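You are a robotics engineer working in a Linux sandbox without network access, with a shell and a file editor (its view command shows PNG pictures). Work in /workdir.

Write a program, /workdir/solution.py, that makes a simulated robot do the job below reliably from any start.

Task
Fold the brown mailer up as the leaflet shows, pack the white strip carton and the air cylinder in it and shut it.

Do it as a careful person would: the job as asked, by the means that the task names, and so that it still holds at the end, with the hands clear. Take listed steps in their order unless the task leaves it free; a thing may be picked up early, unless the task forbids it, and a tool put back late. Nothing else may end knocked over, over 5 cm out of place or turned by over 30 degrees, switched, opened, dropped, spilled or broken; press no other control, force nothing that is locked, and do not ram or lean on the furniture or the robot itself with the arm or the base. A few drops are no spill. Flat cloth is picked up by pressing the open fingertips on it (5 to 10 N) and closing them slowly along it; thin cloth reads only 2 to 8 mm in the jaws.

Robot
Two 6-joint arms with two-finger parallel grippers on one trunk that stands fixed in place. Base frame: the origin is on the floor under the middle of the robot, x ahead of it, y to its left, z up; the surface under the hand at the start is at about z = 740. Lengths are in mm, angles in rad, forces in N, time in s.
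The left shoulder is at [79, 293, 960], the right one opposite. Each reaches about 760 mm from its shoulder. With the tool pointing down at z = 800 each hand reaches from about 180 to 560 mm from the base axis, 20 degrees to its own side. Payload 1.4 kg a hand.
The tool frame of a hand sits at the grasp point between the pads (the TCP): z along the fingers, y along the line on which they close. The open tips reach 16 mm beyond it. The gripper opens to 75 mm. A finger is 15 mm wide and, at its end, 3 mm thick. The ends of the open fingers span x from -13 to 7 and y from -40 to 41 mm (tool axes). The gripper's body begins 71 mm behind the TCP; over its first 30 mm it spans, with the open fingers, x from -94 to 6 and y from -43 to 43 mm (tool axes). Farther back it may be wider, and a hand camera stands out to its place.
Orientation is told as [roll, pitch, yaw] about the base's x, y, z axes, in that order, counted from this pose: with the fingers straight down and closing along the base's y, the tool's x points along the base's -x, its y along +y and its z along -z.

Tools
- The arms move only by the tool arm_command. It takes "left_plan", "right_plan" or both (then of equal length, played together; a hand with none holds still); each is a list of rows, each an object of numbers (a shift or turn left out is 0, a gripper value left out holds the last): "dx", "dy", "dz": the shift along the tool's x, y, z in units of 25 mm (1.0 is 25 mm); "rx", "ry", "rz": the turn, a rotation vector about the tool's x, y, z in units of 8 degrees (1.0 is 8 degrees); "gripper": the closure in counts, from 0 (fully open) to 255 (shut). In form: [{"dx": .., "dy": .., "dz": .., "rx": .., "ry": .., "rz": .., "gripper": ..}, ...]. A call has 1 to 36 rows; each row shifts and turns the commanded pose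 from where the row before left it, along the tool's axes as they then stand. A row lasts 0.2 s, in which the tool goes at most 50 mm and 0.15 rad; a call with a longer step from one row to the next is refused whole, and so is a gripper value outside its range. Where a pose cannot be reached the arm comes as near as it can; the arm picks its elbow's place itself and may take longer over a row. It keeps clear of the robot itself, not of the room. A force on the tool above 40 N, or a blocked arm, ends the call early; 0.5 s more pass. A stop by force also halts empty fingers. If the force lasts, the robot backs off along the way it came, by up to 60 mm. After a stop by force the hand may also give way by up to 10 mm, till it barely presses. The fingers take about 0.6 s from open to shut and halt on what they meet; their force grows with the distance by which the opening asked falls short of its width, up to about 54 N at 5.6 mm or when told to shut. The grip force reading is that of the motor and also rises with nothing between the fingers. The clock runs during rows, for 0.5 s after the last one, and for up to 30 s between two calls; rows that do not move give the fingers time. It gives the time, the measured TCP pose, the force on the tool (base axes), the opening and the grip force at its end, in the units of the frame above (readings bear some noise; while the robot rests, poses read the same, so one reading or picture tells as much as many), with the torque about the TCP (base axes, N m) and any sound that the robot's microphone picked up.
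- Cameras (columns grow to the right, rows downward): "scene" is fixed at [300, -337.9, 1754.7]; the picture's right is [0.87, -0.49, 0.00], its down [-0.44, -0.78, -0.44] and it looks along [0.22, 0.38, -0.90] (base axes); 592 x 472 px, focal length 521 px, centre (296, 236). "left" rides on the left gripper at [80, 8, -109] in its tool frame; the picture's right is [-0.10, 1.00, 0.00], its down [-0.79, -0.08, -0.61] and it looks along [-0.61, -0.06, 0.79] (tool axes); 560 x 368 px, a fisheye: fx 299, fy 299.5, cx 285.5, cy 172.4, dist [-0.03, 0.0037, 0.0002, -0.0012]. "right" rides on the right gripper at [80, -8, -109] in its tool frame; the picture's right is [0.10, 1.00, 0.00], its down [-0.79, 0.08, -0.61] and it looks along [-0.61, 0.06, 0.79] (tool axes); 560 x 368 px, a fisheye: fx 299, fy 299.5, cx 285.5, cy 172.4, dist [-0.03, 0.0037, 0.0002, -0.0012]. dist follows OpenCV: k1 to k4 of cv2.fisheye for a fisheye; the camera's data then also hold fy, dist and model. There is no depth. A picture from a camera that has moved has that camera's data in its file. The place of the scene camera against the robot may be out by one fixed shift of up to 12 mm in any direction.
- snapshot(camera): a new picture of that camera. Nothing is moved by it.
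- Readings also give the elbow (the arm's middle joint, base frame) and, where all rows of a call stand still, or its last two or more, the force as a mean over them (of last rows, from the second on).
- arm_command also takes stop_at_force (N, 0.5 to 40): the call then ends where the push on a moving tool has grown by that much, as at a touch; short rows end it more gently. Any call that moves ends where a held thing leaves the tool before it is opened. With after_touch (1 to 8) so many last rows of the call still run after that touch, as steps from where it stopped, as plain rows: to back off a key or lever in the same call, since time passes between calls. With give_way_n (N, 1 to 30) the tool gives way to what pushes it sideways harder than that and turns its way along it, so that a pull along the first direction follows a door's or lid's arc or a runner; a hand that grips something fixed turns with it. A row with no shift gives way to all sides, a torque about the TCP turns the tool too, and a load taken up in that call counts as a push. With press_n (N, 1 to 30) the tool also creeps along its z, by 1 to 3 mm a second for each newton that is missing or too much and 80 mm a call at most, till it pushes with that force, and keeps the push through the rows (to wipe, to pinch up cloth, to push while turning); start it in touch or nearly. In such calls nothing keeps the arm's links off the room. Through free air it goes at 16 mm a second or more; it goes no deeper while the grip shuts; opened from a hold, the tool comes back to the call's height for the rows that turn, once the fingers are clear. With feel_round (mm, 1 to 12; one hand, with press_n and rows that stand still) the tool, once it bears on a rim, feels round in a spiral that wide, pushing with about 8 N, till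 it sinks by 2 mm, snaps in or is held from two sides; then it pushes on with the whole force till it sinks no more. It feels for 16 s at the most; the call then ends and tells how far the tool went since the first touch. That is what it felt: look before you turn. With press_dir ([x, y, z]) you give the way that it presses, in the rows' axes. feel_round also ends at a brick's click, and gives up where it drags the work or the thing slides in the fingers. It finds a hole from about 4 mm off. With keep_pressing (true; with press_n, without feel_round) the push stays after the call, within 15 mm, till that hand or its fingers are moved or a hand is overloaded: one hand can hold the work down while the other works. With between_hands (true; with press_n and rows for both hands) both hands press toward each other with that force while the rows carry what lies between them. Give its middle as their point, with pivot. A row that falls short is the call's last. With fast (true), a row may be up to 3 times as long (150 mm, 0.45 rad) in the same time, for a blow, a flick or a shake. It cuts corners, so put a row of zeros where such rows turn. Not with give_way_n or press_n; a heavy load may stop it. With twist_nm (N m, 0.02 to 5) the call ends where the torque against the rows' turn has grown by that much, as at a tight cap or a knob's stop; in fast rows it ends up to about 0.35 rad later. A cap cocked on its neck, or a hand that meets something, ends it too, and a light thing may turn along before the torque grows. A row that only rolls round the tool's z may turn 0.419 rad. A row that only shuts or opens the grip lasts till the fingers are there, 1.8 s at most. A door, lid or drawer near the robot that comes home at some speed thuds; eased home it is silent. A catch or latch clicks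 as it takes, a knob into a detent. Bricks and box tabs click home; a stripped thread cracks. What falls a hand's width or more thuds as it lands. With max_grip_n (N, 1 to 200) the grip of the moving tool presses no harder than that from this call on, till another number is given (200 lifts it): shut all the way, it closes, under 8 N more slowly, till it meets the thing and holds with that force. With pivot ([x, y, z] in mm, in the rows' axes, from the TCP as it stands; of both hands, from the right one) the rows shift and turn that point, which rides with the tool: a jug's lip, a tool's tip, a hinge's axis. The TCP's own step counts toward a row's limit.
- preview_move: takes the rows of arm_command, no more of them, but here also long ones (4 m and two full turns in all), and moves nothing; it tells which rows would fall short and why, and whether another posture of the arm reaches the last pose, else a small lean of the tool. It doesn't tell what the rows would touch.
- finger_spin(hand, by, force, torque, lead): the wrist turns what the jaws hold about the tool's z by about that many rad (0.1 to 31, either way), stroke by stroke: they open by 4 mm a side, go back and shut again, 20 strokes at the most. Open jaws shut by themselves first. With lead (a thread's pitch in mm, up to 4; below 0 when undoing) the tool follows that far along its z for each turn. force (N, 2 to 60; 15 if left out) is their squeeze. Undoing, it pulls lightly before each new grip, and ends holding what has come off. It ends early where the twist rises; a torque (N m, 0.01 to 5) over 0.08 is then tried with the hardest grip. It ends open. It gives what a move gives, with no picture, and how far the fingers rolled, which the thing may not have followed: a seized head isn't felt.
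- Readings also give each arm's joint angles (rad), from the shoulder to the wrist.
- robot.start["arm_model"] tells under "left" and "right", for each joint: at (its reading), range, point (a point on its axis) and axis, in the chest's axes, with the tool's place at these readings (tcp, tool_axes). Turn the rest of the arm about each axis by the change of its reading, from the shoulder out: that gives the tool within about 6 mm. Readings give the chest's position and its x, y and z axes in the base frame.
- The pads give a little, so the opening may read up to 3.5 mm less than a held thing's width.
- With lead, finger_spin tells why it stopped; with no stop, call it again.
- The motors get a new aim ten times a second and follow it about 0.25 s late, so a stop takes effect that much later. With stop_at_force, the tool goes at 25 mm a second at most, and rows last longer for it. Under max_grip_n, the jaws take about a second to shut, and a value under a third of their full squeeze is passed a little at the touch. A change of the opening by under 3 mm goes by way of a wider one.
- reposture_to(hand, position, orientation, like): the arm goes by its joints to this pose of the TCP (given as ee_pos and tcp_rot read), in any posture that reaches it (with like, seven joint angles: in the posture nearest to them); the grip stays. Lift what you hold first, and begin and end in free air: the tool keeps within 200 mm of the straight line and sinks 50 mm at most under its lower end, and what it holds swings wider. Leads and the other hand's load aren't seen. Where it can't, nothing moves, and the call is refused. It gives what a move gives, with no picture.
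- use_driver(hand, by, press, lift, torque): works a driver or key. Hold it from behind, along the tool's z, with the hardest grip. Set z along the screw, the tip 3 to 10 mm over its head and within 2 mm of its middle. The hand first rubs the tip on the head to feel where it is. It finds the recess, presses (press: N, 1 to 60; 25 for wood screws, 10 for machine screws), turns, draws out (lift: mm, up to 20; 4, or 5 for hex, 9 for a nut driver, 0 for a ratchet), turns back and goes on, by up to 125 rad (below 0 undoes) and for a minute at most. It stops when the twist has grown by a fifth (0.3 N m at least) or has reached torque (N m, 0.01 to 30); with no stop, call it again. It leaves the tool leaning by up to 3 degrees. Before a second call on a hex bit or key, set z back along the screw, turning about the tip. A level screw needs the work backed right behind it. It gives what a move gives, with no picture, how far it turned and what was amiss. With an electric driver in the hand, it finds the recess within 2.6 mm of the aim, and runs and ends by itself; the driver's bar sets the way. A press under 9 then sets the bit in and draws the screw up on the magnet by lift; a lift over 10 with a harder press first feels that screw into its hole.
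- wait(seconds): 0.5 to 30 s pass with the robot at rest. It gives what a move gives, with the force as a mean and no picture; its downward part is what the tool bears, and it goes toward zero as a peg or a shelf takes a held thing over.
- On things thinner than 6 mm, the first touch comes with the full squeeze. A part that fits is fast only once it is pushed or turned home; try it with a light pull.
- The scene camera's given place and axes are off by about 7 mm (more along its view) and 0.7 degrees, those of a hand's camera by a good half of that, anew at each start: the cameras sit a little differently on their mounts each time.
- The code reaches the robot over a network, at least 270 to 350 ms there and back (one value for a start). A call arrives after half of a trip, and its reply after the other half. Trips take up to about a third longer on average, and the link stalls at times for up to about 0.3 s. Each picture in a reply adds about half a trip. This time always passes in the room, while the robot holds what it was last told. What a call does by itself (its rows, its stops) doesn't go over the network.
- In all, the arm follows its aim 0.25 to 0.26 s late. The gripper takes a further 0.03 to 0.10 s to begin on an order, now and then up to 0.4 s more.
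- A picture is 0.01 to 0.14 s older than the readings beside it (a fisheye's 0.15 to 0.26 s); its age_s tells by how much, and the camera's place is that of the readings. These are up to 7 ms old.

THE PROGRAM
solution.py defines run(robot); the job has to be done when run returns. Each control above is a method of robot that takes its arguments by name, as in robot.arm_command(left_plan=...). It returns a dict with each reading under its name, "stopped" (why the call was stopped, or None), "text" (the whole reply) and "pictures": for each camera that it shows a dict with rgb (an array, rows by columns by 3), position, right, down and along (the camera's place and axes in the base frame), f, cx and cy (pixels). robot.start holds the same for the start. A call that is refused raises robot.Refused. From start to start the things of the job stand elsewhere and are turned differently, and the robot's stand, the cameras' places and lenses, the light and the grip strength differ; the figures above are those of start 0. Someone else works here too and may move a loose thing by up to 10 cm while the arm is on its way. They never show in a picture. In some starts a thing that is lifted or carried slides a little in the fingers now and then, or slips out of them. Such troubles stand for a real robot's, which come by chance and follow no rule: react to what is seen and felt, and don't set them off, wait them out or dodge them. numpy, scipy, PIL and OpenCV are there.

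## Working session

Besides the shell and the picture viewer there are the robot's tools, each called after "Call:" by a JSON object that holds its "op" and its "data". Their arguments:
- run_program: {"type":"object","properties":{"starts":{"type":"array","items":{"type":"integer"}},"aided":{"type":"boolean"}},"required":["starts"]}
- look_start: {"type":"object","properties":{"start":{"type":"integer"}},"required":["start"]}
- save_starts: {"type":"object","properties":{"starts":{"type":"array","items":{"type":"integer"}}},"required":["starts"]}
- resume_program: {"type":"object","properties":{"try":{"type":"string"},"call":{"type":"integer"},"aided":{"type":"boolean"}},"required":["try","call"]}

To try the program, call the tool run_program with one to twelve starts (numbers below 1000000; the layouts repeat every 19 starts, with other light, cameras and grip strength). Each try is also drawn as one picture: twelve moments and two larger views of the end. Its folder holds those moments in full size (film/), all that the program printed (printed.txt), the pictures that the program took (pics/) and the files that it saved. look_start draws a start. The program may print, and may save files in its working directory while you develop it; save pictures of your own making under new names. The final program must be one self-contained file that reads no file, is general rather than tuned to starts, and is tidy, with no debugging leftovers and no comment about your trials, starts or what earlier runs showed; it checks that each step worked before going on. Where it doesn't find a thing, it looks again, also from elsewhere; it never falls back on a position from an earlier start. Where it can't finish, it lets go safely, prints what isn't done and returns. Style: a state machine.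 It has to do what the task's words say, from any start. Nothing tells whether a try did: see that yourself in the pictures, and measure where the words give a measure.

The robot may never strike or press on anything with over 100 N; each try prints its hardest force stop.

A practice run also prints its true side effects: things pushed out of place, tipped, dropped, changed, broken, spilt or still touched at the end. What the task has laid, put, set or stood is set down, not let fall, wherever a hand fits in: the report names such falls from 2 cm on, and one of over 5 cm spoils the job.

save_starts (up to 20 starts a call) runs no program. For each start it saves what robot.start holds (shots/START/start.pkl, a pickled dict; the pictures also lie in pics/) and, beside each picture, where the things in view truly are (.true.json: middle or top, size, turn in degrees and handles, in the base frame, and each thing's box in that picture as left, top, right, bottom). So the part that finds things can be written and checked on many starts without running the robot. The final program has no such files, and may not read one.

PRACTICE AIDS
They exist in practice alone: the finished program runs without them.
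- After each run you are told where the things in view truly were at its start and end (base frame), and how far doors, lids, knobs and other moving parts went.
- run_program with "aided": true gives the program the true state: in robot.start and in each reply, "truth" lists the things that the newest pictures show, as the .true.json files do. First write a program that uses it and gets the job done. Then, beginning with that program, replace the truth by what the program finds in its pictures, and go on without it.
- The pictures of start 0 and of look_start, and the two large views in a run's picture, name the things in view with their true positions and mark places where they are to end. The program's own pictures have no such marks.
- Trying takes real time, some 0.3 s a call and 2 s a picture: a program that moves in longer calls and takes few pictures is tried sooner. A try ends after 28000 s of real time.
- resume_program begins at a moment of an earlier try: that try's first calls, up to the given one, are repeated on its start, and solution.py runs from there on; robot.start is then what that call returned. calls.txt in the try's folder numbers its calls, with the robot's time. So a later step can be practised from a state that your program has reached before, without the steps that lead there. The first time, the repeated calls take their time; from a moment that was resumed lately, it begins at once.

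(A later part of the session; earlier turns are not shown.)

```bash
cd /workdir; cat src/a_geo.py src/b_arm.py
```

```text
import collections
import itertools
import math
import re

import cv2
import numpy as np
from scipy import ndimage
from scipy.optimize import least_squares

HANDS = ('left', 'right')
OTHER = {'left': 'right', 'right': 'left'}
SIGN = {'left': 1, 'right': -1}
TABLE = 740.0


class Trouble(Exception):
    """A step did not work."""


class Slip(Trouble):
    """A carried thing left the jaws."""


# ---------------------------------------------------------------- geometry

DOWN = np.diag([-1.0, 1.0, -1.0])


def sind(deg):
    return math.sin(math.radians(deg))


def cosd(deg):
    return math.cos(math.radians(deg))


def wrap(deg, period=360):
    return (deg + period / 2) % period - period / 2


def unit(v):
    v = np.asarray(v, float)
    return v / np.linalg.norm(v)


def rot(v):
    return cv2.Rodrigues(np.asarray(v, float).reshape(3, 1))[0]


def rotvec(R):
    w = np.array([R[2, 1] - R[1, 2], R[0, 2] - R[2, 0], R[1, 0] - R[0, 1]]) / 2
    s, c = np.linalg.norm(w), (np.trace(R) - 1) / 2
    if s < 1e-6:
        return w if c > 0 else cv2.Rodrigues(np.ascontiguousarray(R))[0].ravel()
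    return w * math.atan2(s, c) / s


def rx(deg):
    return rot([math.radians(deg), 0, 0])


def ry(deg):
    return rot([0, math.radians(deg), 0])


def rz(deg):
    return rot([0, 0, math.radians(deg)])


def pose(p=(0, 0, 0), R=None):
    T = np.eye(4)
    T[:3, 3] = p
    if R is not None:
        T[:3, :3] = R
    return T


def on_table(x, y, yaw):
    return pose((x, y, TABLE), rz(yaw))


def yaw_of(T):
    return math.degrees(math.atan2(T[1, 0], T[0, 0]))


def inv(T):
    return pose(-T[:3, :3].T @ T[:3, 3], T[:3, :3].T)


def apply(T, P):
    return np.asarray(P, float) @ T[:3, :3].T + T[:3, 3]


def twist(v):
    return pose(v[:3], rot(v[3:6]))


def about(point, axis, deg):
    p = np.asarray(point, float)
    R = rot(math.radians(deg) * unit(axis))
    return pose(p - R @ p, R)


def blend(A, B, s):
    return pose(A[:3, 3] + s * (B[:3, 3] - A[:3, 3]), A[:3, :3] @ rot(s * rotvec(A[:3, :3].T @ B[:3, :3])))


def gap(A, B):
    return np.linalg.norm(A[:3, 3] - B[:3, 3]), np.linalg.norm(rotvec(A[:3, :3].T @ B[:3, :3]))


def aim(heading=0, tilt=0, roll=0):
    """A hand's orientation: turned by heading, the fingers swung forward by tilt and to the left by roll."""
    return rz(heading) @ ry(-tilt) @ rx(roll) @ DOWN


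def lean(deg, heading=0, tilt=0, back=0):
    """The same, with the hand then leant back toward -x and out toward +y."""
    return rx(-deg) @ ry(-back) @ aim(heading, tilt)


def lens(picture, P):
    """Pixels of points given in the camera's own axes."""
    x, y, z = P[..., 0], P[..., 1], P[..., 2]
    if picture.get('model') == 'fisheye':
        r = np.hypot(x, y)
        a, k = np.arctan2(r, z), picture['dist']
        s = a * (1 + a * a * (k[0] + a * a * (k[1] + a * a * (k[2] + a * a * k[3])))) / np.maximum(r, 1e-9)
        return np.stack([picture['cx'] + picture['f'] * x * s, picture['cy'] + picture['fy'] * y * s], -1)
    return np.stack([picture['cx'] + picture['f'] * x / z, picture['cy'] + picture['f'] * y / z], -1)


def cam_pose(picture):
    u, _, vt = np.linalg.svd(np.array([picture['right'], picture['down'], picture['along']]).T)
    return pose(picture['position'], u @ vt)


def read_pose(reading, hand):
    a = reading[hand + '_tcp_rot']
    return pose(reading[hand + '_ee_pos'], rot([0, 0, a[2]]) @ rot([0, a[1], 0]) @ rot([a[0], 0, 0]) @ DOWN)
# ---------------------------------------------------------------- the arms

JOINTS = [0, 1, 3, 4, 5, 6]
TIP = np.array([0, 0, 16.0])
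OPEN = 75.0
EASY_JOINTS = np.array([0, .5, 1.5, 1.1, 1.57, 0])
HAND_CORNERS = [(x, y, z) for x, ys, z in ((96, 18, -117), (-94, 44, -56), (6, 44, -82), (-45, 30, -190)) for y in (ys, -ys)]
HAND_EDGES = np.vstack([np.linspace(a, b, 12) for a, b in (((-8, 0, 16), (-94, 0, -56)), ((6, 0, 16), (6, 0, -82)))])
SHOULDERS = 172                # how far forward the robot's shoulder beam comes, with a margin
GIVE = 1 / np.array([80, 80, 80, 10, 10, 10.0]) + [.001, .001, .001, .009, .009, .009]    # rad per N m
LINK_WEIGHTS = np.array([1.47, .98, .47, .4, .7])[:, None] * [0, 0, -9.81e-3]
# An arm's errors: joint offsets, the camera's mount, the arm's mount and the sag of each joint.
ERROR_MEAN = np.r_[np.zeros(18), np.radians([0, .07, .05, .4, 0, 0])]
ERROR_SIGMA = np.r_[.02, .02, .02, .08, .04, .08, 3, 3, 7, .006, .006, .006, 20, 20, 10, .012, .012, .003,
                    np.radians([.01, .04, .06, .15, .15, .1])]


class Chain:
    """Kinematics of one arm, in the base frame."""

    def __init__(self, model, chest):
        self.q0 = np.array(model['at'])[JOINTS]
        self.lo, self.hi = np.array(model['range'])[JOINTS].T
        self.points = np.array(model['point'])[JOINTS] + chest
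        self.axes = np.array([unit(model['axis'][j]) for j in JOINTS])
        u, _, vt = np.linalg.svd(np.array(model['tool_axes']).T)
        self.tool = pose(np.array(model['tcp']) + chest, u @ vt)

    def frames(self, q):
        R, t = np.eye(3), np.zeros(3)
        points, axes = [], []
        for p, a, d in zip(self.points, self.axes, q - self.q0):
            points.append(R @ p + t)
            axes.append(R @ a)
            S = rot(a * d)
            t = t + R @ (p - S @ p)
            R = R @ S
        return pose(t, R) @ self.tool, np.array(points), np.array(axes)

    def fk(self, q):
        return self.frames(q)[0]

    def ik(self, T, at, q, lo, hi):
        """Joint angles for a pose, and what is left over (mm, rad). At a joint's end the point `at` counts most."""
        q, goal = np.clip(q, lo, hi), apply(T, at)
        for _ in range(40):
            F, points, axes = self.frames(q)
            P = apply(F, at)
            e = np.r_[goal - P, 40 * rotvec(T[:3, :3] @ F[:3, :3].T)]
            J = np.vstack([np.cross(axes, P - points).T, 40 * axes.T])
            for _ in range(3):
                d = np.linalg.solve(J.T @ J + 10 * np.eye(6), J.T @ e)
                stuck = (q <= lo) & (d < 0) | (q >= hi) & (d > 0)
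                if not stuck.any():
                    break
                J[:, stuck] = 0
            if np.abs(d).max() < 5e-5:
                break
            q = np.clip(q + d * min(1.0, 0.3 / np.abs(d).max()), lo, hi)
        return q, (np.linalg.norm(e[:3]), np.linalg.norm(e[3:]) / 40)


class Model:
    """Where a hand and its camera truly are for given joint readings."""

    def __init__(self, start, hand):
        self.chain = Chain(start['arm_model'][hand], np.array(start['chest position']))
        self.lens = inv(read_pose(start, hand)) @ cam_pose(start['pictures'][hand])
        self.root = pose(self.chain.points[0])
        self.error = ERROR_MEAN.copy()

    def load(self, q):
        F, points, axes = self.chain.frames(q)
        centres = np.vstack([(points[1:5] + points[2:6]) / 2, apply(F, [-35, 0, -85])])
        return np.array([np.cross(centres[max(j - 1, 0):] - points[j], LINK_WEIGHTS[max(j - 1, 0):]).sum(0) @ axes[j]
                         for j in range(6)])

    def mount(self, e):
        return self.root @ twist(e[12:18]) @ inv(self.root)

    def tool(self, q, e=None, load=None):
        e = self.error if e is None else e
        load = self.load(q) if load is None else load
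        return self.mount(e) @ self.chain.fk(q + e[:6] + e[18:] * load)

    def camera(self, e=None):
        return self.lens @ twist((self.error if e is None else e)[6:12])

    def solve(self, way, q):
        """Joint readings that truly bring the hand to the way, and by how much they miss it (mm, rad)."""
        c, e = self.chain, self.error
        shift = e[:6] + e[18:] * self.load(q)
        q, miss = c.ik(inv(self.mount(e)) @ way.T, way.at, q + shift, c.lo + shift + .03, c.hi + shift - .03)
        return q - e[:6] - e[18:] * self.load(q - shift), miss

    def command(self, way, q):
        """The pose to ask for so that the soft arm comes to the way and pushes there as it says."""
        q, miss = self.solve(way, q)
        F, points, axes = self.chain.frames(q)
        torque = np.cross(axes, apply(F, way.at) - points) @ way.push / 1000
        return q, self.chain.fk(q + torque * GIVE), miss


class Way:
    """A hand's pose, told by the place P of its point `at`, with the push of that point and the jaws' width."""

    def __init__(self, P, R, at=TIP, push=(0, 0, 0), width=None):
        self.P, self.at, self.push = (np.array(v, float) for v in (P, at, push))
        self.R, self.width = R, width

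    @property
    def T(self):
        return pose(self.P - self.R @ self.at, self.R)

    def but(self, **changes):
        return Way(**{**self.__dict__, **changes})

    def shifted(self, x=0, y=0, z=0):
        return self.but(P=self.P + (x, y, z))

    def by_tip(self):
        """The same pose, told by the fingertips and without its push."""
        return Way(apply(self.T, TIP), self.R, width=self.width)

    def moved(self, X):
        return Way(apply(X, self.P), X[:3, :3] @ self.R, self.at, X[:3, :3] @ self.push, self.width)

    def sided(self, hand):
        """The way itself for the left hand, its mirror image for the right."""
        S = np.diag([1.0, SIGN[hand], 1])
        return Way(S @ self.P, S @ self.R @ S, S @ self.at, S @ self.push, self.width)

    def toward(self, other, s):
        at = self.at + s * (other.at - self.at)
        a, b = apply(self.T, at), apply(other.T, at)
        return Way(a + s * (b - a), self.R @ rot(s * rotvec(self.R.T @ other.R)), at,
                   self.push + s * (other.push - self.push), other.width)


class Arms:
    """Moves the hands through ways given in the base frame."""

    def __init__(self, robot):
        self.robot, self.reading, self.clicks = robot, robot.start, 0
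        self.model = {h: Model(robot.start, h) for h in HANDS}
        self.way, self.q, self.asked = {}, {}, {}
        for h in HANDS:
            self.sync(h)

    def joints(self, hand):
        return np.array(self.reading[hand + '_joint angles'])[JOINTS]

    def tool(self, hand):
        return self.model[hand].tool(self.joints(hand))

    def width(self, hand):
        return self.reading[hand + '_width']

    def lag(self, hand):
        """How far the hand's point is from where it was sent."""
        way = self.way[hand]
        return way.P - apply(self.tool(hand), way.at)

    def sync(self, hand):
        T = self.tool(hand)
        self.way[hand], self.q[hand] = Way(apply(T, TIP), T[:3, :3]), self.joints(hand)
        self.asked[hand] = read_pose(self.reading, hand)

    def span(self, hand, P):
        """The distance of points from the arm's upright first axis."""
        return np.linalg.norm((P - self.model[hand].root[:3, 3])[..., :2], axis=-1)

    def stance(self, hand, P, heading=None):
        """A hand's easy orientation at P: upright when near, leaning toward its shoulder when far."""
        out = P - self.model[hand].root[:3, 3]
        bearing = math.degrees(math.atan2(out[1], out[0]))
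        tilt = np.clip((self.span(hand, P) - 410) / 4, 0, 50)
        return rz(bearing) @ ry(-tilt) @ aim(-bearing / 2 if heading is None else heading - bearing)

    def reaches(self, hand, way, margin=0):
        """Whether the hand gets there with some travel left in each joint, and clear of the robot's shoulders."""
        model = self.model[hand]
        q, miss = model.solve(way, EASY_JOINTS)
        spare = np.minimum(q - model.chain.lo, model.chain.hi - q).min()
        return miss[0] < 1 and miss[1] < .01 and spare > .12 and apply(way.T, HAND_CORNERS)[:, 0].min() > SHOULDERS + margin

    def rows(self, paths, step, turn):
        """For each hand the (way, joints, pose to ask for) of every row; the hands take each leg together."""
        rows = {h: [(self.way[h], self.q[h], self.asked[h])] for h in paths}
        for k in range(max(map(len, paths.values()))):
            legs = {h: (rows[h][-1][0], path[min(k, len(path) - 1)]) for h, path in paths.items()}
            count = 1
            for h, (a, b) in legs.items():
                far, angle = gap(rows[h][-1][2], self.model[h].command(b, rows[h][-1][1])[1])
                count = max(count, np.linalg.norm(apply(a.T, b.at) - b.P) / step, gap(a.T, b.T)[1] / turn,
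                            far / 42, angle / .13, np.linalg.norm(a.push - b.push) / 4)
            count = math.ceil(count - 1e-6)
            for i in range(count):
                ends, parts = {}, 1
                for h, (a, b) in legs.items():
                    way = a.toward(b, (i + 1) / count)
                    q, asked, miss = self.model[h].command(way, rows[h][-1][1])
                    self.missed(h, miss)
                    far, angle = gap(rows[h][-1][2], asked)
                    ends[h], parts = (way, q, rows[h][-1][2], asked), max(parts, int(max(far / 49, angle / .148)) + 1)
                for h, (way, q, before, asked) in ends.items():
                    rows[h] += [(way, q, blend(before, asked, (j + 1) / parts)) for j in range(parts)]
        return {h: r[1:] for h, r in rows.items()}

    def missed(self, hand, miss):
        if miss[0] > 15 or miss[1] > .5:
            raise Trouble(f'a pose is out of the {hand} arm\'s reach')

    def go(self, paths, step=35, turn=0.12, rest=0, retries=3, keep=False, **options):
        """Takes hands through their ways. With keep, a held thing that leaves the jaws ends the move."""
        rows = {h: r + r[-1:] * rest for h, r in self.rows(paths, step, turn).items()}
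        while all(rows.values()):
            before = {h: [self.asked[h]] + [row[2] for row in r] for h, r in rows.items()}
            self.reading = self.robot.arm_command(**{h + '_plan': [self.row(h, *row) for row in r[:36]] for h, r in rows.items()}, **options)
            self.clicks += 'click' in self.reading['text']
            if self.reading['stopped']:
                rest_of = self.recover(rows, retries, keep)
                return self.go(rest_of, step, turn, rest, retries - 1, keep, **options)
            done = 36
            for key, text in self.reading.items():
                if 'out of reach' in key:
                    done = self.fell_short(key.split()[0], text, before)
            rows = {h: r[done:] for h, r in rows.items()}

    def fell_short(self, hand, text, asked):
        """A row that fell short ends its call. A little is let pass; gives the number of rows that ran."""
        done = int(re.search(r'row (\d+)', text)[1])
        short = [float(v) for v in re.search(r'short by ([\d.]+) mm and ([\d.]+)', text).groups()]
        self.asked.update({h: poses[done] for h, poses in asked.items()})
        row = gap(asked[hand][done - 1], asked[hand][done])
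        self.asked[hand] = blend(asked[hand][done], asked[hand][done - 1], min(1, max(short[0] / (row[0] + 1), short[1] / (row[1] + .02))))
        if short[0] > 25 or short[1] > .2:
            for h in asked:
                self.sync(h)
            raise Trouble(f'a pose is out of the {hand} arm\'s reach ({text})')
        return done

    def recover(self, rows, retries, keep):
        """After a stop both hands have let up. One that pinned the work presses again. Gives the ways that are left."""
        why = self.reading['stopped']
        number, let_go = re.search(r'row (\d+)', why), 'left the tool' in why
        pressing = {h: self.way[h] for h in HANDS if h not in rows and self.presses(h)}
        for h in HANDS:
            self.sync(h)
        if let_go and keep:
            raise Slip('a thing slipped out of the jaws')
        if not (retries and (let_go or any(f'({h} hand)' in why for h in pressing))):
            raise Trouble(f'a move was cut short ({why})')
        for h, way in pressing.items():
            self.press(h, way)
        done = int(number[1]) if number else 36
        return {h: [row[0] for row in r[min(max(done - 2, 0), len(r) - 1):]] for h, r in rows.items()}

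    def presses(self, hand):
        return bool(self.way[hand].push[2] < -10)

    def press(self, hand, way):
        """Sets a hand down on the work and builds up its push, less of it if the robot takes the arm for blocked."""
        for share in (1, .85, .7):
            try:
                return self.go({hand: [way.but(push=(0, 0, 0)), way.but(push=share * way.push)]}, step=5, retries=0)
            except Trouble as trouble:
                if 'blocked' not in str(trouble):
                    raise
        raise Trouble(f'the {hand} hand could not pin the mailer')

    def travel(self, hand, way, **how):
        """Goes straight to a way, turning the hand the way round that its wrist allows."""
        model, here = self.model[hand], self.way[hand].but(push=(0, 0, 0))
        roll = model.solve(way, EASY_JOINTS)[0][5] - self.q[hand][5]
        half = here.toward(way, .5)
        options = [half, half.but(R=half.R @ rz(180))]
        self.go({hand: [min(options, key=lambda w: abs(model.solve(w, self.q[hand])[0][5] - self.q[hand][5] - roll / 2)), way]}, **how)

    def row(self, hand, way, q, asked):
        D = inv(self.asked[hand]) @ asked
        v = np.r_[D[:3, 3] / 25, rotvec(D[:3, :3]) / math.radians(8)]
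        row = dict(zip(('dx', 'dy', 'dz', 'rx', 'ry', 'rz'), v.round(5).tolist()))
        if way.width is not None:
            row['gripper'] = round(255 * (1 - way.width / OPEN))
        self.way[hand], self.q[hand], self.asked[hand] = way, q, asked
        return row

    def anchor(self):
        """Sets the commanded poses anew, as they creep over many relative steps. The hands must be in free air."""
        for h in HANDS:
            R = self.asked[h][:3, :3] @ DOWN
            angles = [math.atan2(R[2, 1], R[2, 2]), -math.asin(R[2, 0]), math.atan2(R[1, 0], R[0, 0])]
            try:
                self.reading = self.robot.reposture_to(hand=h, position=self.asked[h][:3, 3].tolist(), orientation=angles,
                                                       like=self.reading[h + '_joint angles'])
            except self.robot.Refused:
                pass

    def wait(self, seconds):
        self.reading = self.robot.wait(seconds=seconds)
```

```bash
cd /workdir; cat src/c_box.py src/d_see.py src/dev.py
```

```text
# ---------------------------------------------------------------- the mailer

# The mailer in its own frame: origin under the middle of the base, x toward the lid, y to the left.
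CARD = 2.6
ITEMS = {'carton': (150, 45, 20), 'cylinder': (113, 32, 19)}
ITEM_HAND = {'carton': 'right', 'cylinder': 'left'}
def mirrored(points):
    return [(x, -y) for x, y in reversed(points)]
def band(x0, x1, y):
    return [(x0, -y), (x1, -y), (x1, y), (x0, y)]
def make_panels():
    """name: (parent, a point of the crease, its axis, outline), all as the blank lies flat."""
    P = {'base': (None, (0, 0), (0, 0), band(-59, 59, 103.4)),
         'front': ('base', (-59, 0), (0, 1), band(-121.5, -59, 100)),
         'back': ('base', (59, 0), (0, -1), band(59, 122, 100)),
         'lid': ('back', (122, 0), (0, -1), band(122, 237, 92)),
         'flap': ('lid', (237, 0), (0, -1), [(237, -88), (275, -88), (288, -83), (293, -70), (293, 70), (288, 83), (275, 88), (237, 88)])}
    ear = [(62, 100), (119, 100), (119, 132), (106, 155), (65, 155), (62, 152)]
    left = {'front ear': ('front', 100, [(-x, y) for x, y in reversed(ear)]),
            'back ear': ('back', 100, ear),
            'outer': ('base', 103.4, [(-59, 103.4), (59, 103.4), (59, 166.4), (-59, 166.4)]),
            'top': ('{} outer', 166.4, [(-54, 166.4), (54, 166.4), (54, 173.2), (-54, 173.2)]),
            'inner': ('{} top', 173.2, [(-54, 173.2), (54, 173.2), (54, 234.7), (-54, 234.7)]),
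            'wing': ('lid', 92, [(126, 92), (229, 92), (211, 145), (174, 145), (156, 135), (140, 122), (129, 106)])}
    for side, s in (('left', 1), ('right', -1)):
        for name, (parent, y, outline) in left.items():
            P[f'{side} {name}'] = (parent.format(side), (0, s * y), (s, 0), outline if s > 0 else mirrored(outline))
    return P
PANELS = make_panels()
def panel_poses(angles):
    T = {'base': np.eye(4)}
    for name, (parent, point, axis, _) in PANELS.items():
        if parent:
            T[name] = T[parent] @ about((*point, CARD / 2), (*axis, 0), angles.get(name, 0))
    return T


# ---------------------------------------------------------------- the pictures

DESK = np.array([(x, y, TABLE) for x, y in [(260, -330), (420, -330), (570, -330), (570, 0), (570, 380), (420, 380), (260, 380), (260, 0)]])
FINGER_ENDS = np.array([[6, 39.3, 15.5], [6, -39.3, 15.5]])
HAND_BALLS = [(0, 38, 10, 12), (0, -38, 10, 12), (-15, 40, -22, 30), (-15, -40, -22, 30), (-15, 25, -65, 38), (-15, -25, -65, 38), (-68, 25, -65, 42),
              (-68, -25, -65, 42), (-45, 0, -120, 42), (-45, 0, -170, 42), (5, 0, -120, 16), (30, 0, -120, 16), (55, 0, -120, 16), (83, 0, -118, 27)]
# What is printed on each item's top: its size, its blue patches and its dark patches (x0, x1, y0, y1, depth of shade).
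PRINTS = {'carton': ((148, 42), [(-75, -52, -23, 23, 1)],
                     [(-75, -52, -23, 23, .3), (-44, 67, 4, 14, .8), (-44, 26, -13, -7, .3), (35, 64, -17, -3, .8)]),
          'cylinder': ((90, 30), [(-33, -25, -4, 4, 1), (25, 33, -4, 4, 1)],
                       [(-46, 46, -16, 16, .2), (-20, 20, -7, 7, 0), (-17, 17, -4, 4, .35), (-46, -38, -16, 16, 1), (38, 46, -16, 16, 1)])}


def make_rims(step=6):
    """Points along the outline of each panel as the blank lies flat: panel number, place and outward normal."""
    rims = []
    for k, (_, _, _, outline) in enumerate(PANELS.values()):
        corners = np.c_[outline, np.zeros(len(outline))]
        for a, b in zip(corners, np.roll(corners, -1, axis=0)):
            count = round(np.linalg.norm(b - a) / step)
            rims += [(k, a + (b - a) * (i + .5) / count, np.cross(unit(b - a), (0, 0, 1))) for i in range(count) if count > 1]
    return [np.array(column) for column in zip(*rims)]


RIM_PANEL, RIM_POINT, RIM_NORMAL = make_rims()


def placed(box, angles, panels, points):
    """Where points of the flat blank come to be, each on its panel."""
    T = (box @ np.array(list(panel_poses(angles).values())))[panels]
    return np.einsum('nij,nj->ni', T[:, :3, :3], points) + T[:, :3, 3]


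def sample(image, uv):
    uv = uv.astype(np.float32)
    return cv2.remap(image, uv[..., 0], uv[..., 1], cv2.INTER_LINEAR)


def likeness(image, pattern, least):
    """Normalised correlation at each place, in which a contrast below `least` counts for little."""
    pattern = pattern - pattern.mean()
    mean = cv2.blur(image, pattern.shape[::-1])
    spread = np.maximum(cv2.blur(image * image, pattern.shape[::-1]) - mean * mean, 0) + least ** 2
    return np.maximum(cv2.filter2D(image, -1, pattern), 0) / np.sqrt(spread * pattern.size * (pattern ** 2).sum())


def paint(size, patches, grain):
    x, y = np.meshgrid(*[(np.arange(4 * n) + .5 - 2 * n) * grain / 4 for n in 2 * (np.array(size) / grain / 2).astype(int) + 1])
    image = np.zeros(x.shape, np.float32)
    for x0, x1, y0, y1, shade in patches:
        image[(x0 < x) & (x < x1) & (y0 < y) & (y < y1)] = shade
    return cv2.resize(cv2.GaussianBlur(image, (0, 0), 6 / grain), None, fx=.25, fy=.25, interpolation=cv2.INTER_AREA)


class View:
    """A picture with its camera's pose. `card` is 1 where card shows, -1 where none does and 0 where that can't be told."""

    def __init__(self, picture, T, limbs):
        self.picture, self.T, self.shape = picture, T, picture['rgb'].shape[:2]
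        hidden = np.zeros(self.shape, np.uint8)
        for *centre, radius in limbs:
            P = apply(inv(T), centre)
            if P[2] > 1.5 * radius:
                cv2.circle(hidden, lens(picture, P).astype(int).tolist(), int(picture['f'] * (radius + 6) / P[2]), 1, -1)
        self.free = hidden == 0
        rgb = picture['rgb'].astype(np.float32) + 1
        desk = rgb[(self.fill([self.pixels(DESK)]) > 0) & self.free]
        desk = desk if len(desk) > 5000 else rgb.reshape(-1, 3)
        desk = desk[desk[:, 0] > .6 * np.percentile(desk[:, 0], 85)]
        warmth = np.log(desk[:, 0] / desk[:, 2])
        self.rgb = rgb / np.median(desk[warmth < np.percentile(warmth, 10) + .12], axis=0).astype(np.float32) + .04
        self.warmth = np.log(self.rgb[..., 0] / self.rgb[..., 2])
        card = np.clip((cv2.GaussianBlur(self.warmth, (0, 0), .7) - .2) / .12, -1, 1)
        self.card = card * (self.free & np.where(card > 0, self.rgb[..., 0] > .2, self.rgb.max(-1) > .5))

    def pixels(self, P):
        return lens(self.picture, apply(inv(self.T), P))

    def fill(self, polygons):
        mask = np.zeros(self.shape, np.uint8)
        for uv in polygons:
            cv2.fillPoly(mask, [np.clip(uv * 16, -1e5, 1e5).astype(np.int32)], 1, shift=4)
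        return mask

    def cover(self, box, angles):
        """The mailer's silhouette."""
        uv = self.pixels(placed(box, angles, OUTLINE_PANEL, OUTLINE_POINT))
        return self.fill(np.split(uv, np.flatnonzero(np.diff(OUTLINE_PANEL)) + 1))

    def rim(self, box, angles):
        """The points that make up the silhouette: their panels, places, pixels and outward normals in the picture."""
        at = lambda shift: self.pixels(placed(box, angles, RIM_PANEL, RIM_POINT + shift))
        uv = at(0)
        normal = (at(np.cross(RIM_NORMAL, (0, 0, 1))) - uv) @ [[0, -1], [1, 0]]
        normal *= (np.sign(((at(RIM_NORMAL) - uv) * normal).sum(1)) / (np.linalg.norm(normal, axis=1) + 1e-9))[:, None]
        face = (((at((0, 0, CARD)) - uv) * normal).sum(1) > 0)[:, None] * np.array([0, 0, CARD])
        uv = at(face)
        covered = sample(self.cover(box, angles), uv[:, None] + normal[:, None] * np.array([-4, 2.5, 5])[:, None])
        keep = (covered == (1, 0, 0)).all(1)
        return RIM_PANEL[keep], (RIM_POINT + face)[keep], uv[keep], normal[keep]

    def shown(self, box, angles):
        """The share of the silhouette that no arm hides."""
        return sample(np.uint8(self.free), self.rim(box, angles)[2][None]).mean()

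    def edges(self, box, angles, reach):
        """The same, with the pixels at which the card is seen to end, up to `reach` pixels away."""
        panels, points, uv, normal = self.rim(box, angles)
        if not len(uv):
            return panels, points, uv, normal
        steps = np.arange(-reach - 4, reach + 4.1, .5)
        line = uv[:, None] + normal[:, None] * steps[:, None]
        card, blue = sample(self.card, line), sample(np.ascontiguousarray(self.rgb[..., 2]), line)
        drop = ndimage.correlate1d(card, np.r_[np.ones(6), 0, -np.ones(6)] / 12)[:, 8:-8]
        i, j = np.arange(len(uv)), (drop - .1 * np.abs(steps[8:-8]) / reach).argmax(1) + 8
        rise = np.maximum(np.diff(blue[i[:, None], j[:, None] + np.arange(-5, 6)]), 0) ** 2
        found = uv + normal * (steps[j] + rise @ np.arange(-2.25, 2.3, .5) / (rise.sum(1) + 1e-9))[:, None]
        keep = (card[i, j - 5] > .5) & (card[i, j + 5] < -.5) & (blue[i, j + 5] > 1.15 * blue[i, j - 5])
        return panels[keep], points[keep], found[keep], normal[keep]

    def search(self, layers, score, centre, reach, yaws, grain):
        """The pose on a level plane, near the centre, at which the score of the turned top view is highest."""
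        half = int((reach + 80) / grain)
        steps = np.arange(-2 * half, 2 * half + 1) * grain / 2
        uv = self.pixels(np.dstack([*np.meshgrid(steps, steps), np.zeros((len(steps),) * 2)]) + centre)
        tops = [cv2.GaussianBlur(sample(layer.astype(np.float32), uv), (0, 0), .8) for layer in layers]
        near = np.hypot(*np.meshgrid(steps[::2], steps[::2])) < reach
        best = []
        for yaw in yaws:
            turn = 2 * rz(yaw)[:2, :2]
            warp = np.c_[turn, 2 * half - turn @ (half, half)]
            scores = near * score(*[cv2.warpAffine(top, warp, near.shape, flags=cv2.WARP_INVERSE_MAP | cv2.INTER_LINEAR) for top in tops])
            _, value, _, at = cv2.minMaxLoc(scores)
            best.append((value, *(centre + rz(yaw) @ np.r_[np.subtract(at, half), 0] * grain)[:2], yaw))
        value, x, y, yaw = max(best)
        return value, on_table(x, y, yaw)

    def find_blank(self, grain=6):
        """The flat blank's rough pose, or None."""
        shape = np.zeros((91, 111), np.uint8)
        for _, _, _, outline in PANELS.values():
            cv2.fillPoly(shape, [(16 * (np.array(outline) / grain + (55, 45))).astype(np.int32)], 1, shift=4)
        pattern = 2 * shape.astype(np.float32) - cv2.dilate(shape, np.ones((9, 9)))
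        score = lambda card: cv2.filter2D(card, -1, pattern / np.abs(pattern).sum(), borderType=cv2.BORDER_CONSTANT)
        value, T = self.search([self.card], score, (380, 0, TABLE), 480, range(0, 360, 4), grain)
        return T if value > .55 else None

    def find_item(self, name, near, reach, level=0):
        """How well the item's print is matched near a point of the table, and at which pose."""
        size, blue, dark = PRINTS[name]
        layers = [np.clip(-self.warmth - .08, 0, .6) * self.free, np.clip(1.2 - self.rgb[..., 2], 0, 1) * self.free]
        def best(centre, reach, yaws, grain):
            patterns = [paint(size, patches, grain) for patches in (blue, dark)]
            score = lambda a, b: np.sqrt(likeness(a, patterns[0], .03) * likeness(b, patterns[1], .05))
            return self.search(layers, score, (*centre[:2], TABLE + level + ITEMS[name][2]), reach, yaws, grain)
        T = best(near, reach, range(0, 360, 10), 3)[1]
        return best(T[:3, 3], 26, yaw_of(T) + np.arange(-7.5, 7.6, 1.5), 1.25)

    def bare(self):
        """Where the picture shows bare table."""
        light = cv2.GaussianBlur(self.rgb.mean(-1), (0, 0), 1)
        rough = cv2.morphologyEx(light, cv2.MORPH_GRADIENT, np.ones((3, 3)))
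        return ndimage.median_filter(self.free & (light > .6) & (rough < .07) & (cv2.blur(np.ptp(self.rgb, axis=-1), (3, 3)) < .12), 3)

    def finger_end(self, uv):
        """The pixel at which the dark finger ends that is expected near uv, or None."""
        x0, y0, zoom = int(uv[0]) - 28, int(uv[1]) - 24, 4
        grey = cv2.resize(self.rgb[y0:y0 + 60, x0:x0 + 56].max(-1), None, fx=zoom, fy=zoom, interpolation=cv2.INTER_CUBIC)
        dark, light = np.percentile(grey[-8 * zoom:], 10), np.percentile(grey[:30 * zoom], 20)
        for _ in range(2):
            blobs = ndimage.label(grey < (dark + light) / 2)[0]
            if light < 1.5 * dark + .08 or not blobs[-1].any():
                return None
            ys, xs = np.nonzero(blobs == np.bincount(blobs[-1][blobs[-1] > 0]).argmax())
            top, xs = ys.min(), xs[ys < ys.min() + 3 * zoom]
            if top < 5 * zoom or np.ptp(xs) > 10 * zoom:
                return None
            light = np.median(grey[top - 4 * zoom:top - 2 * zoom, max(0, int(xs.mean()) - 3 * zoom):int(xs.mean()) + 3 * zoom])
        return np.array([x0 + (xs.mean() + .5) / zoom - .5, y0 + top / zoom - .5])


def make_outlines(step=30):
    points = [(k, (*p, CARD / 2)) for k, (_, _, _, outline) in enumerate(PANELS.values()) for a, b in zip(outline, outline[1:] + outline[:1])
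              for p in np.linspace(a, b, math.ceil(math.dist(a, b) / step), endpoint=False)]
    return [np.array(column) for column in zip(*points)]


OUTLINE_PANEL, OUTLINE_POINT = make_outlines()


def settle(views, state, size, coarse=True):
    """Fits the mailer to the views. state(u) is its pose and its angles, where u is expected to lie within about 1 of zero.

    Gives u, its covariance, and the share of the visible outline that the picture bears out.
    """
    u = np.zeros(size)
    if coarse:
        def overlap(v):
            return sum((view.card * view.cover(*state(v))).sum() for view in views) - 15 * v @ v
        best = overlap(u)
        for step in (1, .5, .25, .12):
            for _ in range(6):
                before = best
                for change in np.vstack([np.eye(size), -np.eye(size)]) * step:
                    value = overlap(u + change)
                    if value > best:
                        best, u = value, u + change
                if best == before:
                    break
    for reach in (10, 6, 4, 3):
        found = [(view, *view.edges(*state(u), reach)) for view in views]
        def misfit(v):
            box, angles = state(v)
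            return np.concatenate([((view.pixels(placed(box, angles, panels, points)) - uv) * normal).sum(1)
                                   for view, panels, points, uv, normal in found])
        for _ in range(3):
            r = misfit(u)
            J = np.array([misfit(u + d) - r for d in 1e-3 * np.eye(size)]).T / 1e-3
            weight = .5 / (1 + (r / (reach / 4)) ** 2)
            covariance = np.linalg.inv(J.T * weight @ J + np.eye(size))
            u = u - covariance @ (J.T * weight @ r + u)
    visible = sum((np.abs(sample(view.card, (uv + 3 * normal)[None])) > .5).sum() for view in views
                  for _, _, uv, normal in [view.rim(*state(u))] if len(uv))
    return u, covariance, (np.abs(r) < 1.5).sum() / max(visible, 30)


def sighting(view, box):
    """The flat blank's pose in the camera's axes and a square root of its weight, or None if it shows too little."""
    _, _, uv, normal = view.rim(box, {})
    if len(uv) < 40:
        return None
    card, centre = cv2.GaussianBlur(view.card, (0, 0), 3), np.array(view.shape[::-1]) / 2
    shifts = np.array([(x, y) for x in range(-54, 55, 3) for y in range(-54, 55, 3)])
    options = []
    for roll in range(-9, 10, 3):
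        inside, outside = [centre + (uv + d * normal - centre) @ rz(roll)[:2, :2].T + shifts[:, None] for d in (-5, 5)]
        scores = (sample(card, inside) - sample(card, outside)).sum(1)
        options.append((scores.max(), roll, *shifts[scores.argmax()] / view.picture['f']))
    _, roll, right, down = max(options)
    X = pose(R=rot([-down, right, 0]) @ rz(roll)) @ inv(view.T) @ box
    sigma = np.array([20, 20, 20, .08, .08, .08])
    u, covariance, share = settle([view], lambda u: (view.T @ twist(u * sigma) @ X, {}), 6, coarse=False)
    covariance = covariance * np.outer(sigma, sigma) + np.diag([.5, .5, .5, .002, .002, .002]) ** 2
    return (twist(u * sigma) @ X, np.linalg.cholesky(np.linalg.inv(covariance)).T) if share > .6 else None


class Eyes:
    """Takes pictures and finds out where the cameras and hands truly are."""

    def __init__(self, arms):
        self.arms = arms
        self.scene = cam_pose(arms.robot.start['pictures']['scene'])
        self.clutter = self.room = False
        self.wide = None

    def note_room(self, room):
        """Adds pixels of the scene camera that show the table, or the flat things of the job."""
        self.room = self.room | room
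        self.wide = cv2.distanceTransform(np.uint8(self.room), cv2.DIST_L2, 3)

    def clear(self, P, margin=0):
        """Whether the scene camera has seen past these points, and so many pixels round them."""
        return sample(self.wide, lens(self.arms.robot.start['pictures']['scene'], apply(inv(self.scene), P))[None])[0] > margin + .5

    def risk(self, way):
        """How much of a hand would be low over the table where something may stand."""
        P = apply(way.T, [np.add(ball[:3], ball[3] * d) for ball in HAND_BALLS for d in np.vstack([np.eye(3), -np.eye(3)])])
        return (np.clip(TABLE + 110 - P[:, 2], 0, 50) / 50) @ ~self.clear(P, 5)

    def limbs(self, hand):
        """Balls that cover an arm."""
        points = self.arms.model[hand].chain.frames(self.arms.joints(hand))[1]
        balls = [(*P, radius) for k, radius in ((1, 55), (2, 62), (3, 62), (4, 55)) for P in np.linspace(points[k], points[k + 1], 9)]
        return balls + [(*apply(self.arms.tool(hand), ball[:3]), ball[3]) for ball in HAND_BALLS]

    def shade(self, balls):
        """The share of the table that these balls hide from the scene camera."""
        eye, balls = self.scene[:3, 3], np.array(balls)
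        rays = [unit(np.subtract((x, y, TABLE), eye)) for x in range(200, 601, 25) for y in range(-400, 401, 25)]
        return np.mean([(np.linalg.norm(np.cross(balls[:, :3] - eye, ray), axis=1) < balls[:, 3]).any() for ray in rays])

    def look(self, camera):
        picture = self.arms.robot.snapshot(camera=camera)['pictures'][camera]
        limbs = [ball for h in HANDS if h != camera for ball in self.limbs(h)]
        if camera in HANDS:
            return View(picture, self.arms.tool(camera) @ self.arms.model[camera].camera(), limbs)
        view = View(picture, self.scene, limbs)
        view.card[self.clutter] = 0
        return view

    def calibrate(self, box, scene, shots):
        """Fits the errors of arms and cameras to views of the flat blank, (hand, joints, view) each. Gives the blank's pose."""
        models, given = self.arms.model, cam_pose(scene.picture)
        ends = {}
        for h in HANDS:
            views = [view for hand, _, view in shots if hand == h]
            for k, uv in enumerate(lens(views[0].picture, apply(inv(models[h].lens), FINGER_ENDS))):
                found = [end for view in views for end in [view.finger_end(uv)] if end is not None]
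                if found:
                    ends[h, k] = views[0].picture, np.median(found, axis=0)
        def unpack(u):
            errors = {h: ERROR_MEAN + ERROR_SIGMA * u[9 + 24 * k:33 + 24 * k] for k, h in enumerate(HANDS)}
            return box @ pose((50 * u[0], 50 * u[1], 0), rz(5 * u[2])), given @ twist(u[3:9] * [8, 8, 14, .012, .012, .012]), errors
        def misfit(u):
            blank, camera, errors = unpack(u)
            parts = [u] + [3 * (lens(picture, apply(inv(models[h].camera(errors[h])), FINGER_ENDS[k])) - uv) for (h, k), (picture, uv) in ends.items()]
            for h, q, load, (X, weight) in seen:
                E = inv(models[h].tool(q, errors[h], load) @ models[h].camera(errors[h]) if h else camera) @ blank @ inv(X)
                parts.append(weight @ np.r_[E[:3, 3], rotvec(E[:3, :3])])
            return np.concatenate(parts)
        u = np.zeros(57)
        for _ in range(2):
            seen = [(h, q, h and models[h].load(q), found) for h, q, view in [(None, None, scene)] + shots
                    for found in [sighting(view, unpack(u)[0])] if found]
            fit = least_squares(misfit, u, loss='soft_l1', f_scale=2, ftol=1e-3)
            u = fit.x
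            blank, scene.T, errors = unpack(u)
            for h, q, view in shots:
                view.T = models[h].tool(q, errors[h]) @ models[h].camera(errors[h])
        counts = [sum(s[0] == h for s in seen) for h in (None, *HANDS)]
        #% print('calibrate', counts, len(ends), 'cost %.0f' % fit.cost, 'prior %.0f' % (u @ u), 'worst %.1f' % np.abs(fit.fun[57:]).max())
        if counts[0] < 1 or min(counts[1:]) < 4 or fit.cost > 150:
            return None
        self.scene = scene.T
        self.clutter = cv2.dilate(((scene.card > 0) > cv2.dilate(scene.cover(blank, {}), np.ones((9, 9)))).astype(np.uint8), np.ones((5, 5))) > 0
        for h in HANDS:
            models[h].error = errors[h]
            self.arms.sync(h)
        return blank

# ---- development harness
import pickle, glob, sys, traceback, builtins, time
def print(*a, loud=False):
    with open('trace.txt', 'a') as f: builtins.print(*a, file=f)
    if loud: builtins.print(*a)
SHORT = {'front wall':'front','back wall':'back','left outer wall':'left outer','left wall top':'left top','left inner wall':'left inner','right outer wall':'right outer','right wall top':'right top','right inner wall':'right inner','left lid wing':'left wing','right lid wing':'right wing','tuck flap':'flap','lid flap':'flap'}
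ABBR = {'front':'F','back':'B','left front ear':'LFe','right front ear':'RFe','left back ear':'LBe','right back ear':'RBe','left outer':'Lo','left top':'Lt','left inner':'Li','right outer':'Ro','right top':'Rt','right inner':'Ri','left wing':'Lw','right wing':'Rw'}
def true_state(r):
    """(pose or None, angles, tilt)"""
    A = {}; M = None; tilt = None; src = []; dst = []
    for t in r.get('truth', []):
        n = t['name'][13:]; n = SHORT.get(n, n)
        if 'now' in t and t['name'].startswith('brown'):
            A[n] = t['now']
            p = {'front': (-59, 0), 'back': (59, 0), 'left outer': (0, 103.4), 'right outer': (0, -103.4)}.get(n)
            if p: src.append(p); dst.append(t['pivot'][:2])
        if t['name'] == 'brown mailer':
            M = pose((t['centre'][0], t['centre'][1], 740), rz(t['yaw'] + 90)); tilt = (t['tilt'], t['centre'][2] - 741); src.append((0, 0)); dst.append(t['centre'][:2])
    if M is not None and len(src) >= 4:
        s, d = np.array(src, float) @ [1, 1j], np.array(dst, float) @ [1, 1j]
        w = ((d - d.mean()) * np.conj(s - s.mean())).sum(); w /= abs(w); c = d.mean() - w * s.mean()
        M = on_table(c.real, c.imag, np.degrees(np.angle(w)))
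    return M, A, tilt
def state_text(M, A, tilt=None):
    o = [] if M is None else ['M(%.0f,%.0f,%.1f%s)' % (M[0, 3], M[1, 3], yaw_of(M), ' t%g z%g' % tilt if tilt and any(tilt) else '')]
    return ' '.join(o + ['%s=%.0f' % (ABBR.get(n, n), a) for n, a in sorted(A.items()) if abs(a) >= .5])
class Spy:
    def __init__(s, robot, n=0):
        s.robot, s.start, s.n, s.log, s.job, s.last = robot, robot.start, n, [('start', robot.start, None)], None, ''
        s.Refused = robot.Refused
    G = None
    def truth(s): return s.log[-1][1]
    def gauge(s, job):
        M = true_state(s.start)[0]
        for l in s.log:
            if l[0].startswith('snap') and 'scene' in l[1]['pictures']: M = true_state(l[1])[0]; break
        if M is None: return
        s.G = job.box @ inv(M); print('gauge', (job.box - M)[:2, 3].round(1), 'yaw %.1f' % yaw_of(s.G))
        for h in HANDS: print(h, ((job.arms.model[h].error - ERROR_MEAN) / ERROR_SIGMA).round(1).tolist())
    def compare(s, box, angles, sd, share):
        M, A, _ = true_state(s.truth()); o = ['   see %.2f' % share, state_text(box, {})]
        if M is not None and s.G is not None:
            D = inv(s.G @ M) @ box; o.append('err(%.1f,%.1f,%.1f)' % (*D[:2, 3], yaw_of(D)))
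        o.append('sd(%.1f,%.1f,%.1f)' % (sd['x'], sd['y'], sd['yaw']))
        print(*o, *['%s=%.0f~%.0f/%s' % (ABBR.get(n, n), a, sd[n], '%.0f' % A[n] if n in A else '?') for n, a in angles.items() if abs(a) > 3 or abs(A.get(n, 0)) > 3])
    def compare_item(s, name, value, place):
        o = ['   item', name, '%.2f' % value, '(%.0f,%.0f,%.0f)' % (*place[:2, 3], yaw_of(place))]
        for t in s.truth().get('truth', []):
            if t['name'] == {'carton': 'white strip carton', 'cylinder': 'air cylinder'}[name] and s.G is not None:
                D = inv(s.G @ on_table(*t['centre'][:2], t['yaw'])) @ place; o.append('err(%.1f,%.1f,%.1f)' % (*D[:2, 3], wrap(yaw_of(D), 180)))
        print(*o)
    def __getattr__(s, name):
        def call(**k):
            s.n += 1
            r = getattr(s.robot, name)(**k); j = s.job
            f = sys._getframe(1)
            while f.f_back and f.f_code.co_name in ('go', 'move', 'travel', 'look', 'wait', 'firmly', 'recover', 'press', 'fit', '<dictcomp>', '<listcomp>', '<lambda>'): f = f.f_back
            tag = '%s:%d' % (f.f_code.co_name[:9], f.f_lineno - f.f_code.co_firstlineno)
            s.log.append((('snap ' if name == 'snapshot' else 'go ') + '%d %s' % (s.n, tag), {**j.arms.reading, **{a: v for a, v in r.items() if a != 'text'}}, dict(G=s.G, scene=j.eyes.scene, box=j.box.copy(), angles=dict(j.angles), asked=dict(j.arms.asked), err={h: j.arms.model[h].error.copy() for h in HANDS})))
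            v = lambda x, d=0: '(' + ','.join('%.*f' % (d, a) for a in x) + ')'
            o = []
            for h in HANDS:
                if h + '_plan' in k:
                    w = j.arms.way[h]; T = j.arms.model[h].tool(np.array(r[h + '_joint angles'])[JOINTS]); B = inv(j.box)
                    o.append(h[0] + v(apply(B, w.P)) + 'd' + v(apply(B @ T, w.at) - apply(B, w.P)) + 'F' + v(B[:3, :3] @ r[h + '_force']) + 'w%.0f' % r[h + '_width'] + ('g%.0f' % r[h + '_grasp_force'] if w.width and r[h + '_grasp_force'] > 4 else ''))
            if name == 'reposture_to': o.append(k['hand'] + v(np.array(r[k['hand'] + '_ee_pos']) - k['position'], 1) + ' t=%.1f' % r['time_s'])
            if name == 'snapshot': o.append('#%d %s' % (sum(l[0].startswith('snap') for l in s.log) - 1, k['camera']))
            st = true_state(r); st = (state_text(st[0], {}, st[2]), state_text(None, st[1])); parts = [st[0]] * bool(st[0]) + st[1].split()
            new = [p for p in parts if p not in s.last]; s.last = parts if parts else s.last
            extra = ['%s: %s' % (a, str(b)[:110]) for a, b in r.items() if ('out of reach' in a or 'sound' in a or 'hear' in a or a != 'text' and isinstance(b, str) and 'click' in b or a == 'stopped') and b]
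            extra += [l[:120] for l in r.get('text', '').split('\n') if re.search('click|sound|heard|thud', l)]
            print(s.n, tag, *o, *new, *extra)
            return r
        return call
class Stop(Exception): pass
def run(robot):
    global print
    spy = Spy(robot); job = Job(spy); spy.job = job; step = job.step; quiet = print
    def marked(state):
        a = job.arms
        print('==', spy.n, state, 't=%.0f' % a.reading['time_s'], time.strftime('%H:%M:%S')); spy.state = state
        if state == LAST or a.reading['time_s'] > TMAX: raise Stop
        try: return step(state)
        except (Trouble, robot.Refused):
            e = sys.exc_info(); print('TROUBLE', spy.n, state, str(e[1])[:100], [(f.name, f.lineno) for f in traceback.extract_tb(e[2])][2:5], loud=True)
            raise
    job.step = marked
    try:
        try: job.work()
        except Stop: pass
        print('END', spy.state, 't=%.0f' % job.arms.reading['time_s'], spy.last, loud=True)
    except Exception:
        e = sys.exc_info(); print('ERROR', repr(e[1]), [(f.name, f.lineno) for f in traceback.extract_tb(e[2])], loud=True)
    finally:
        pickle.dump(spy.log, open('log.pkl', 'wb'))
TMAX = 1500
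```

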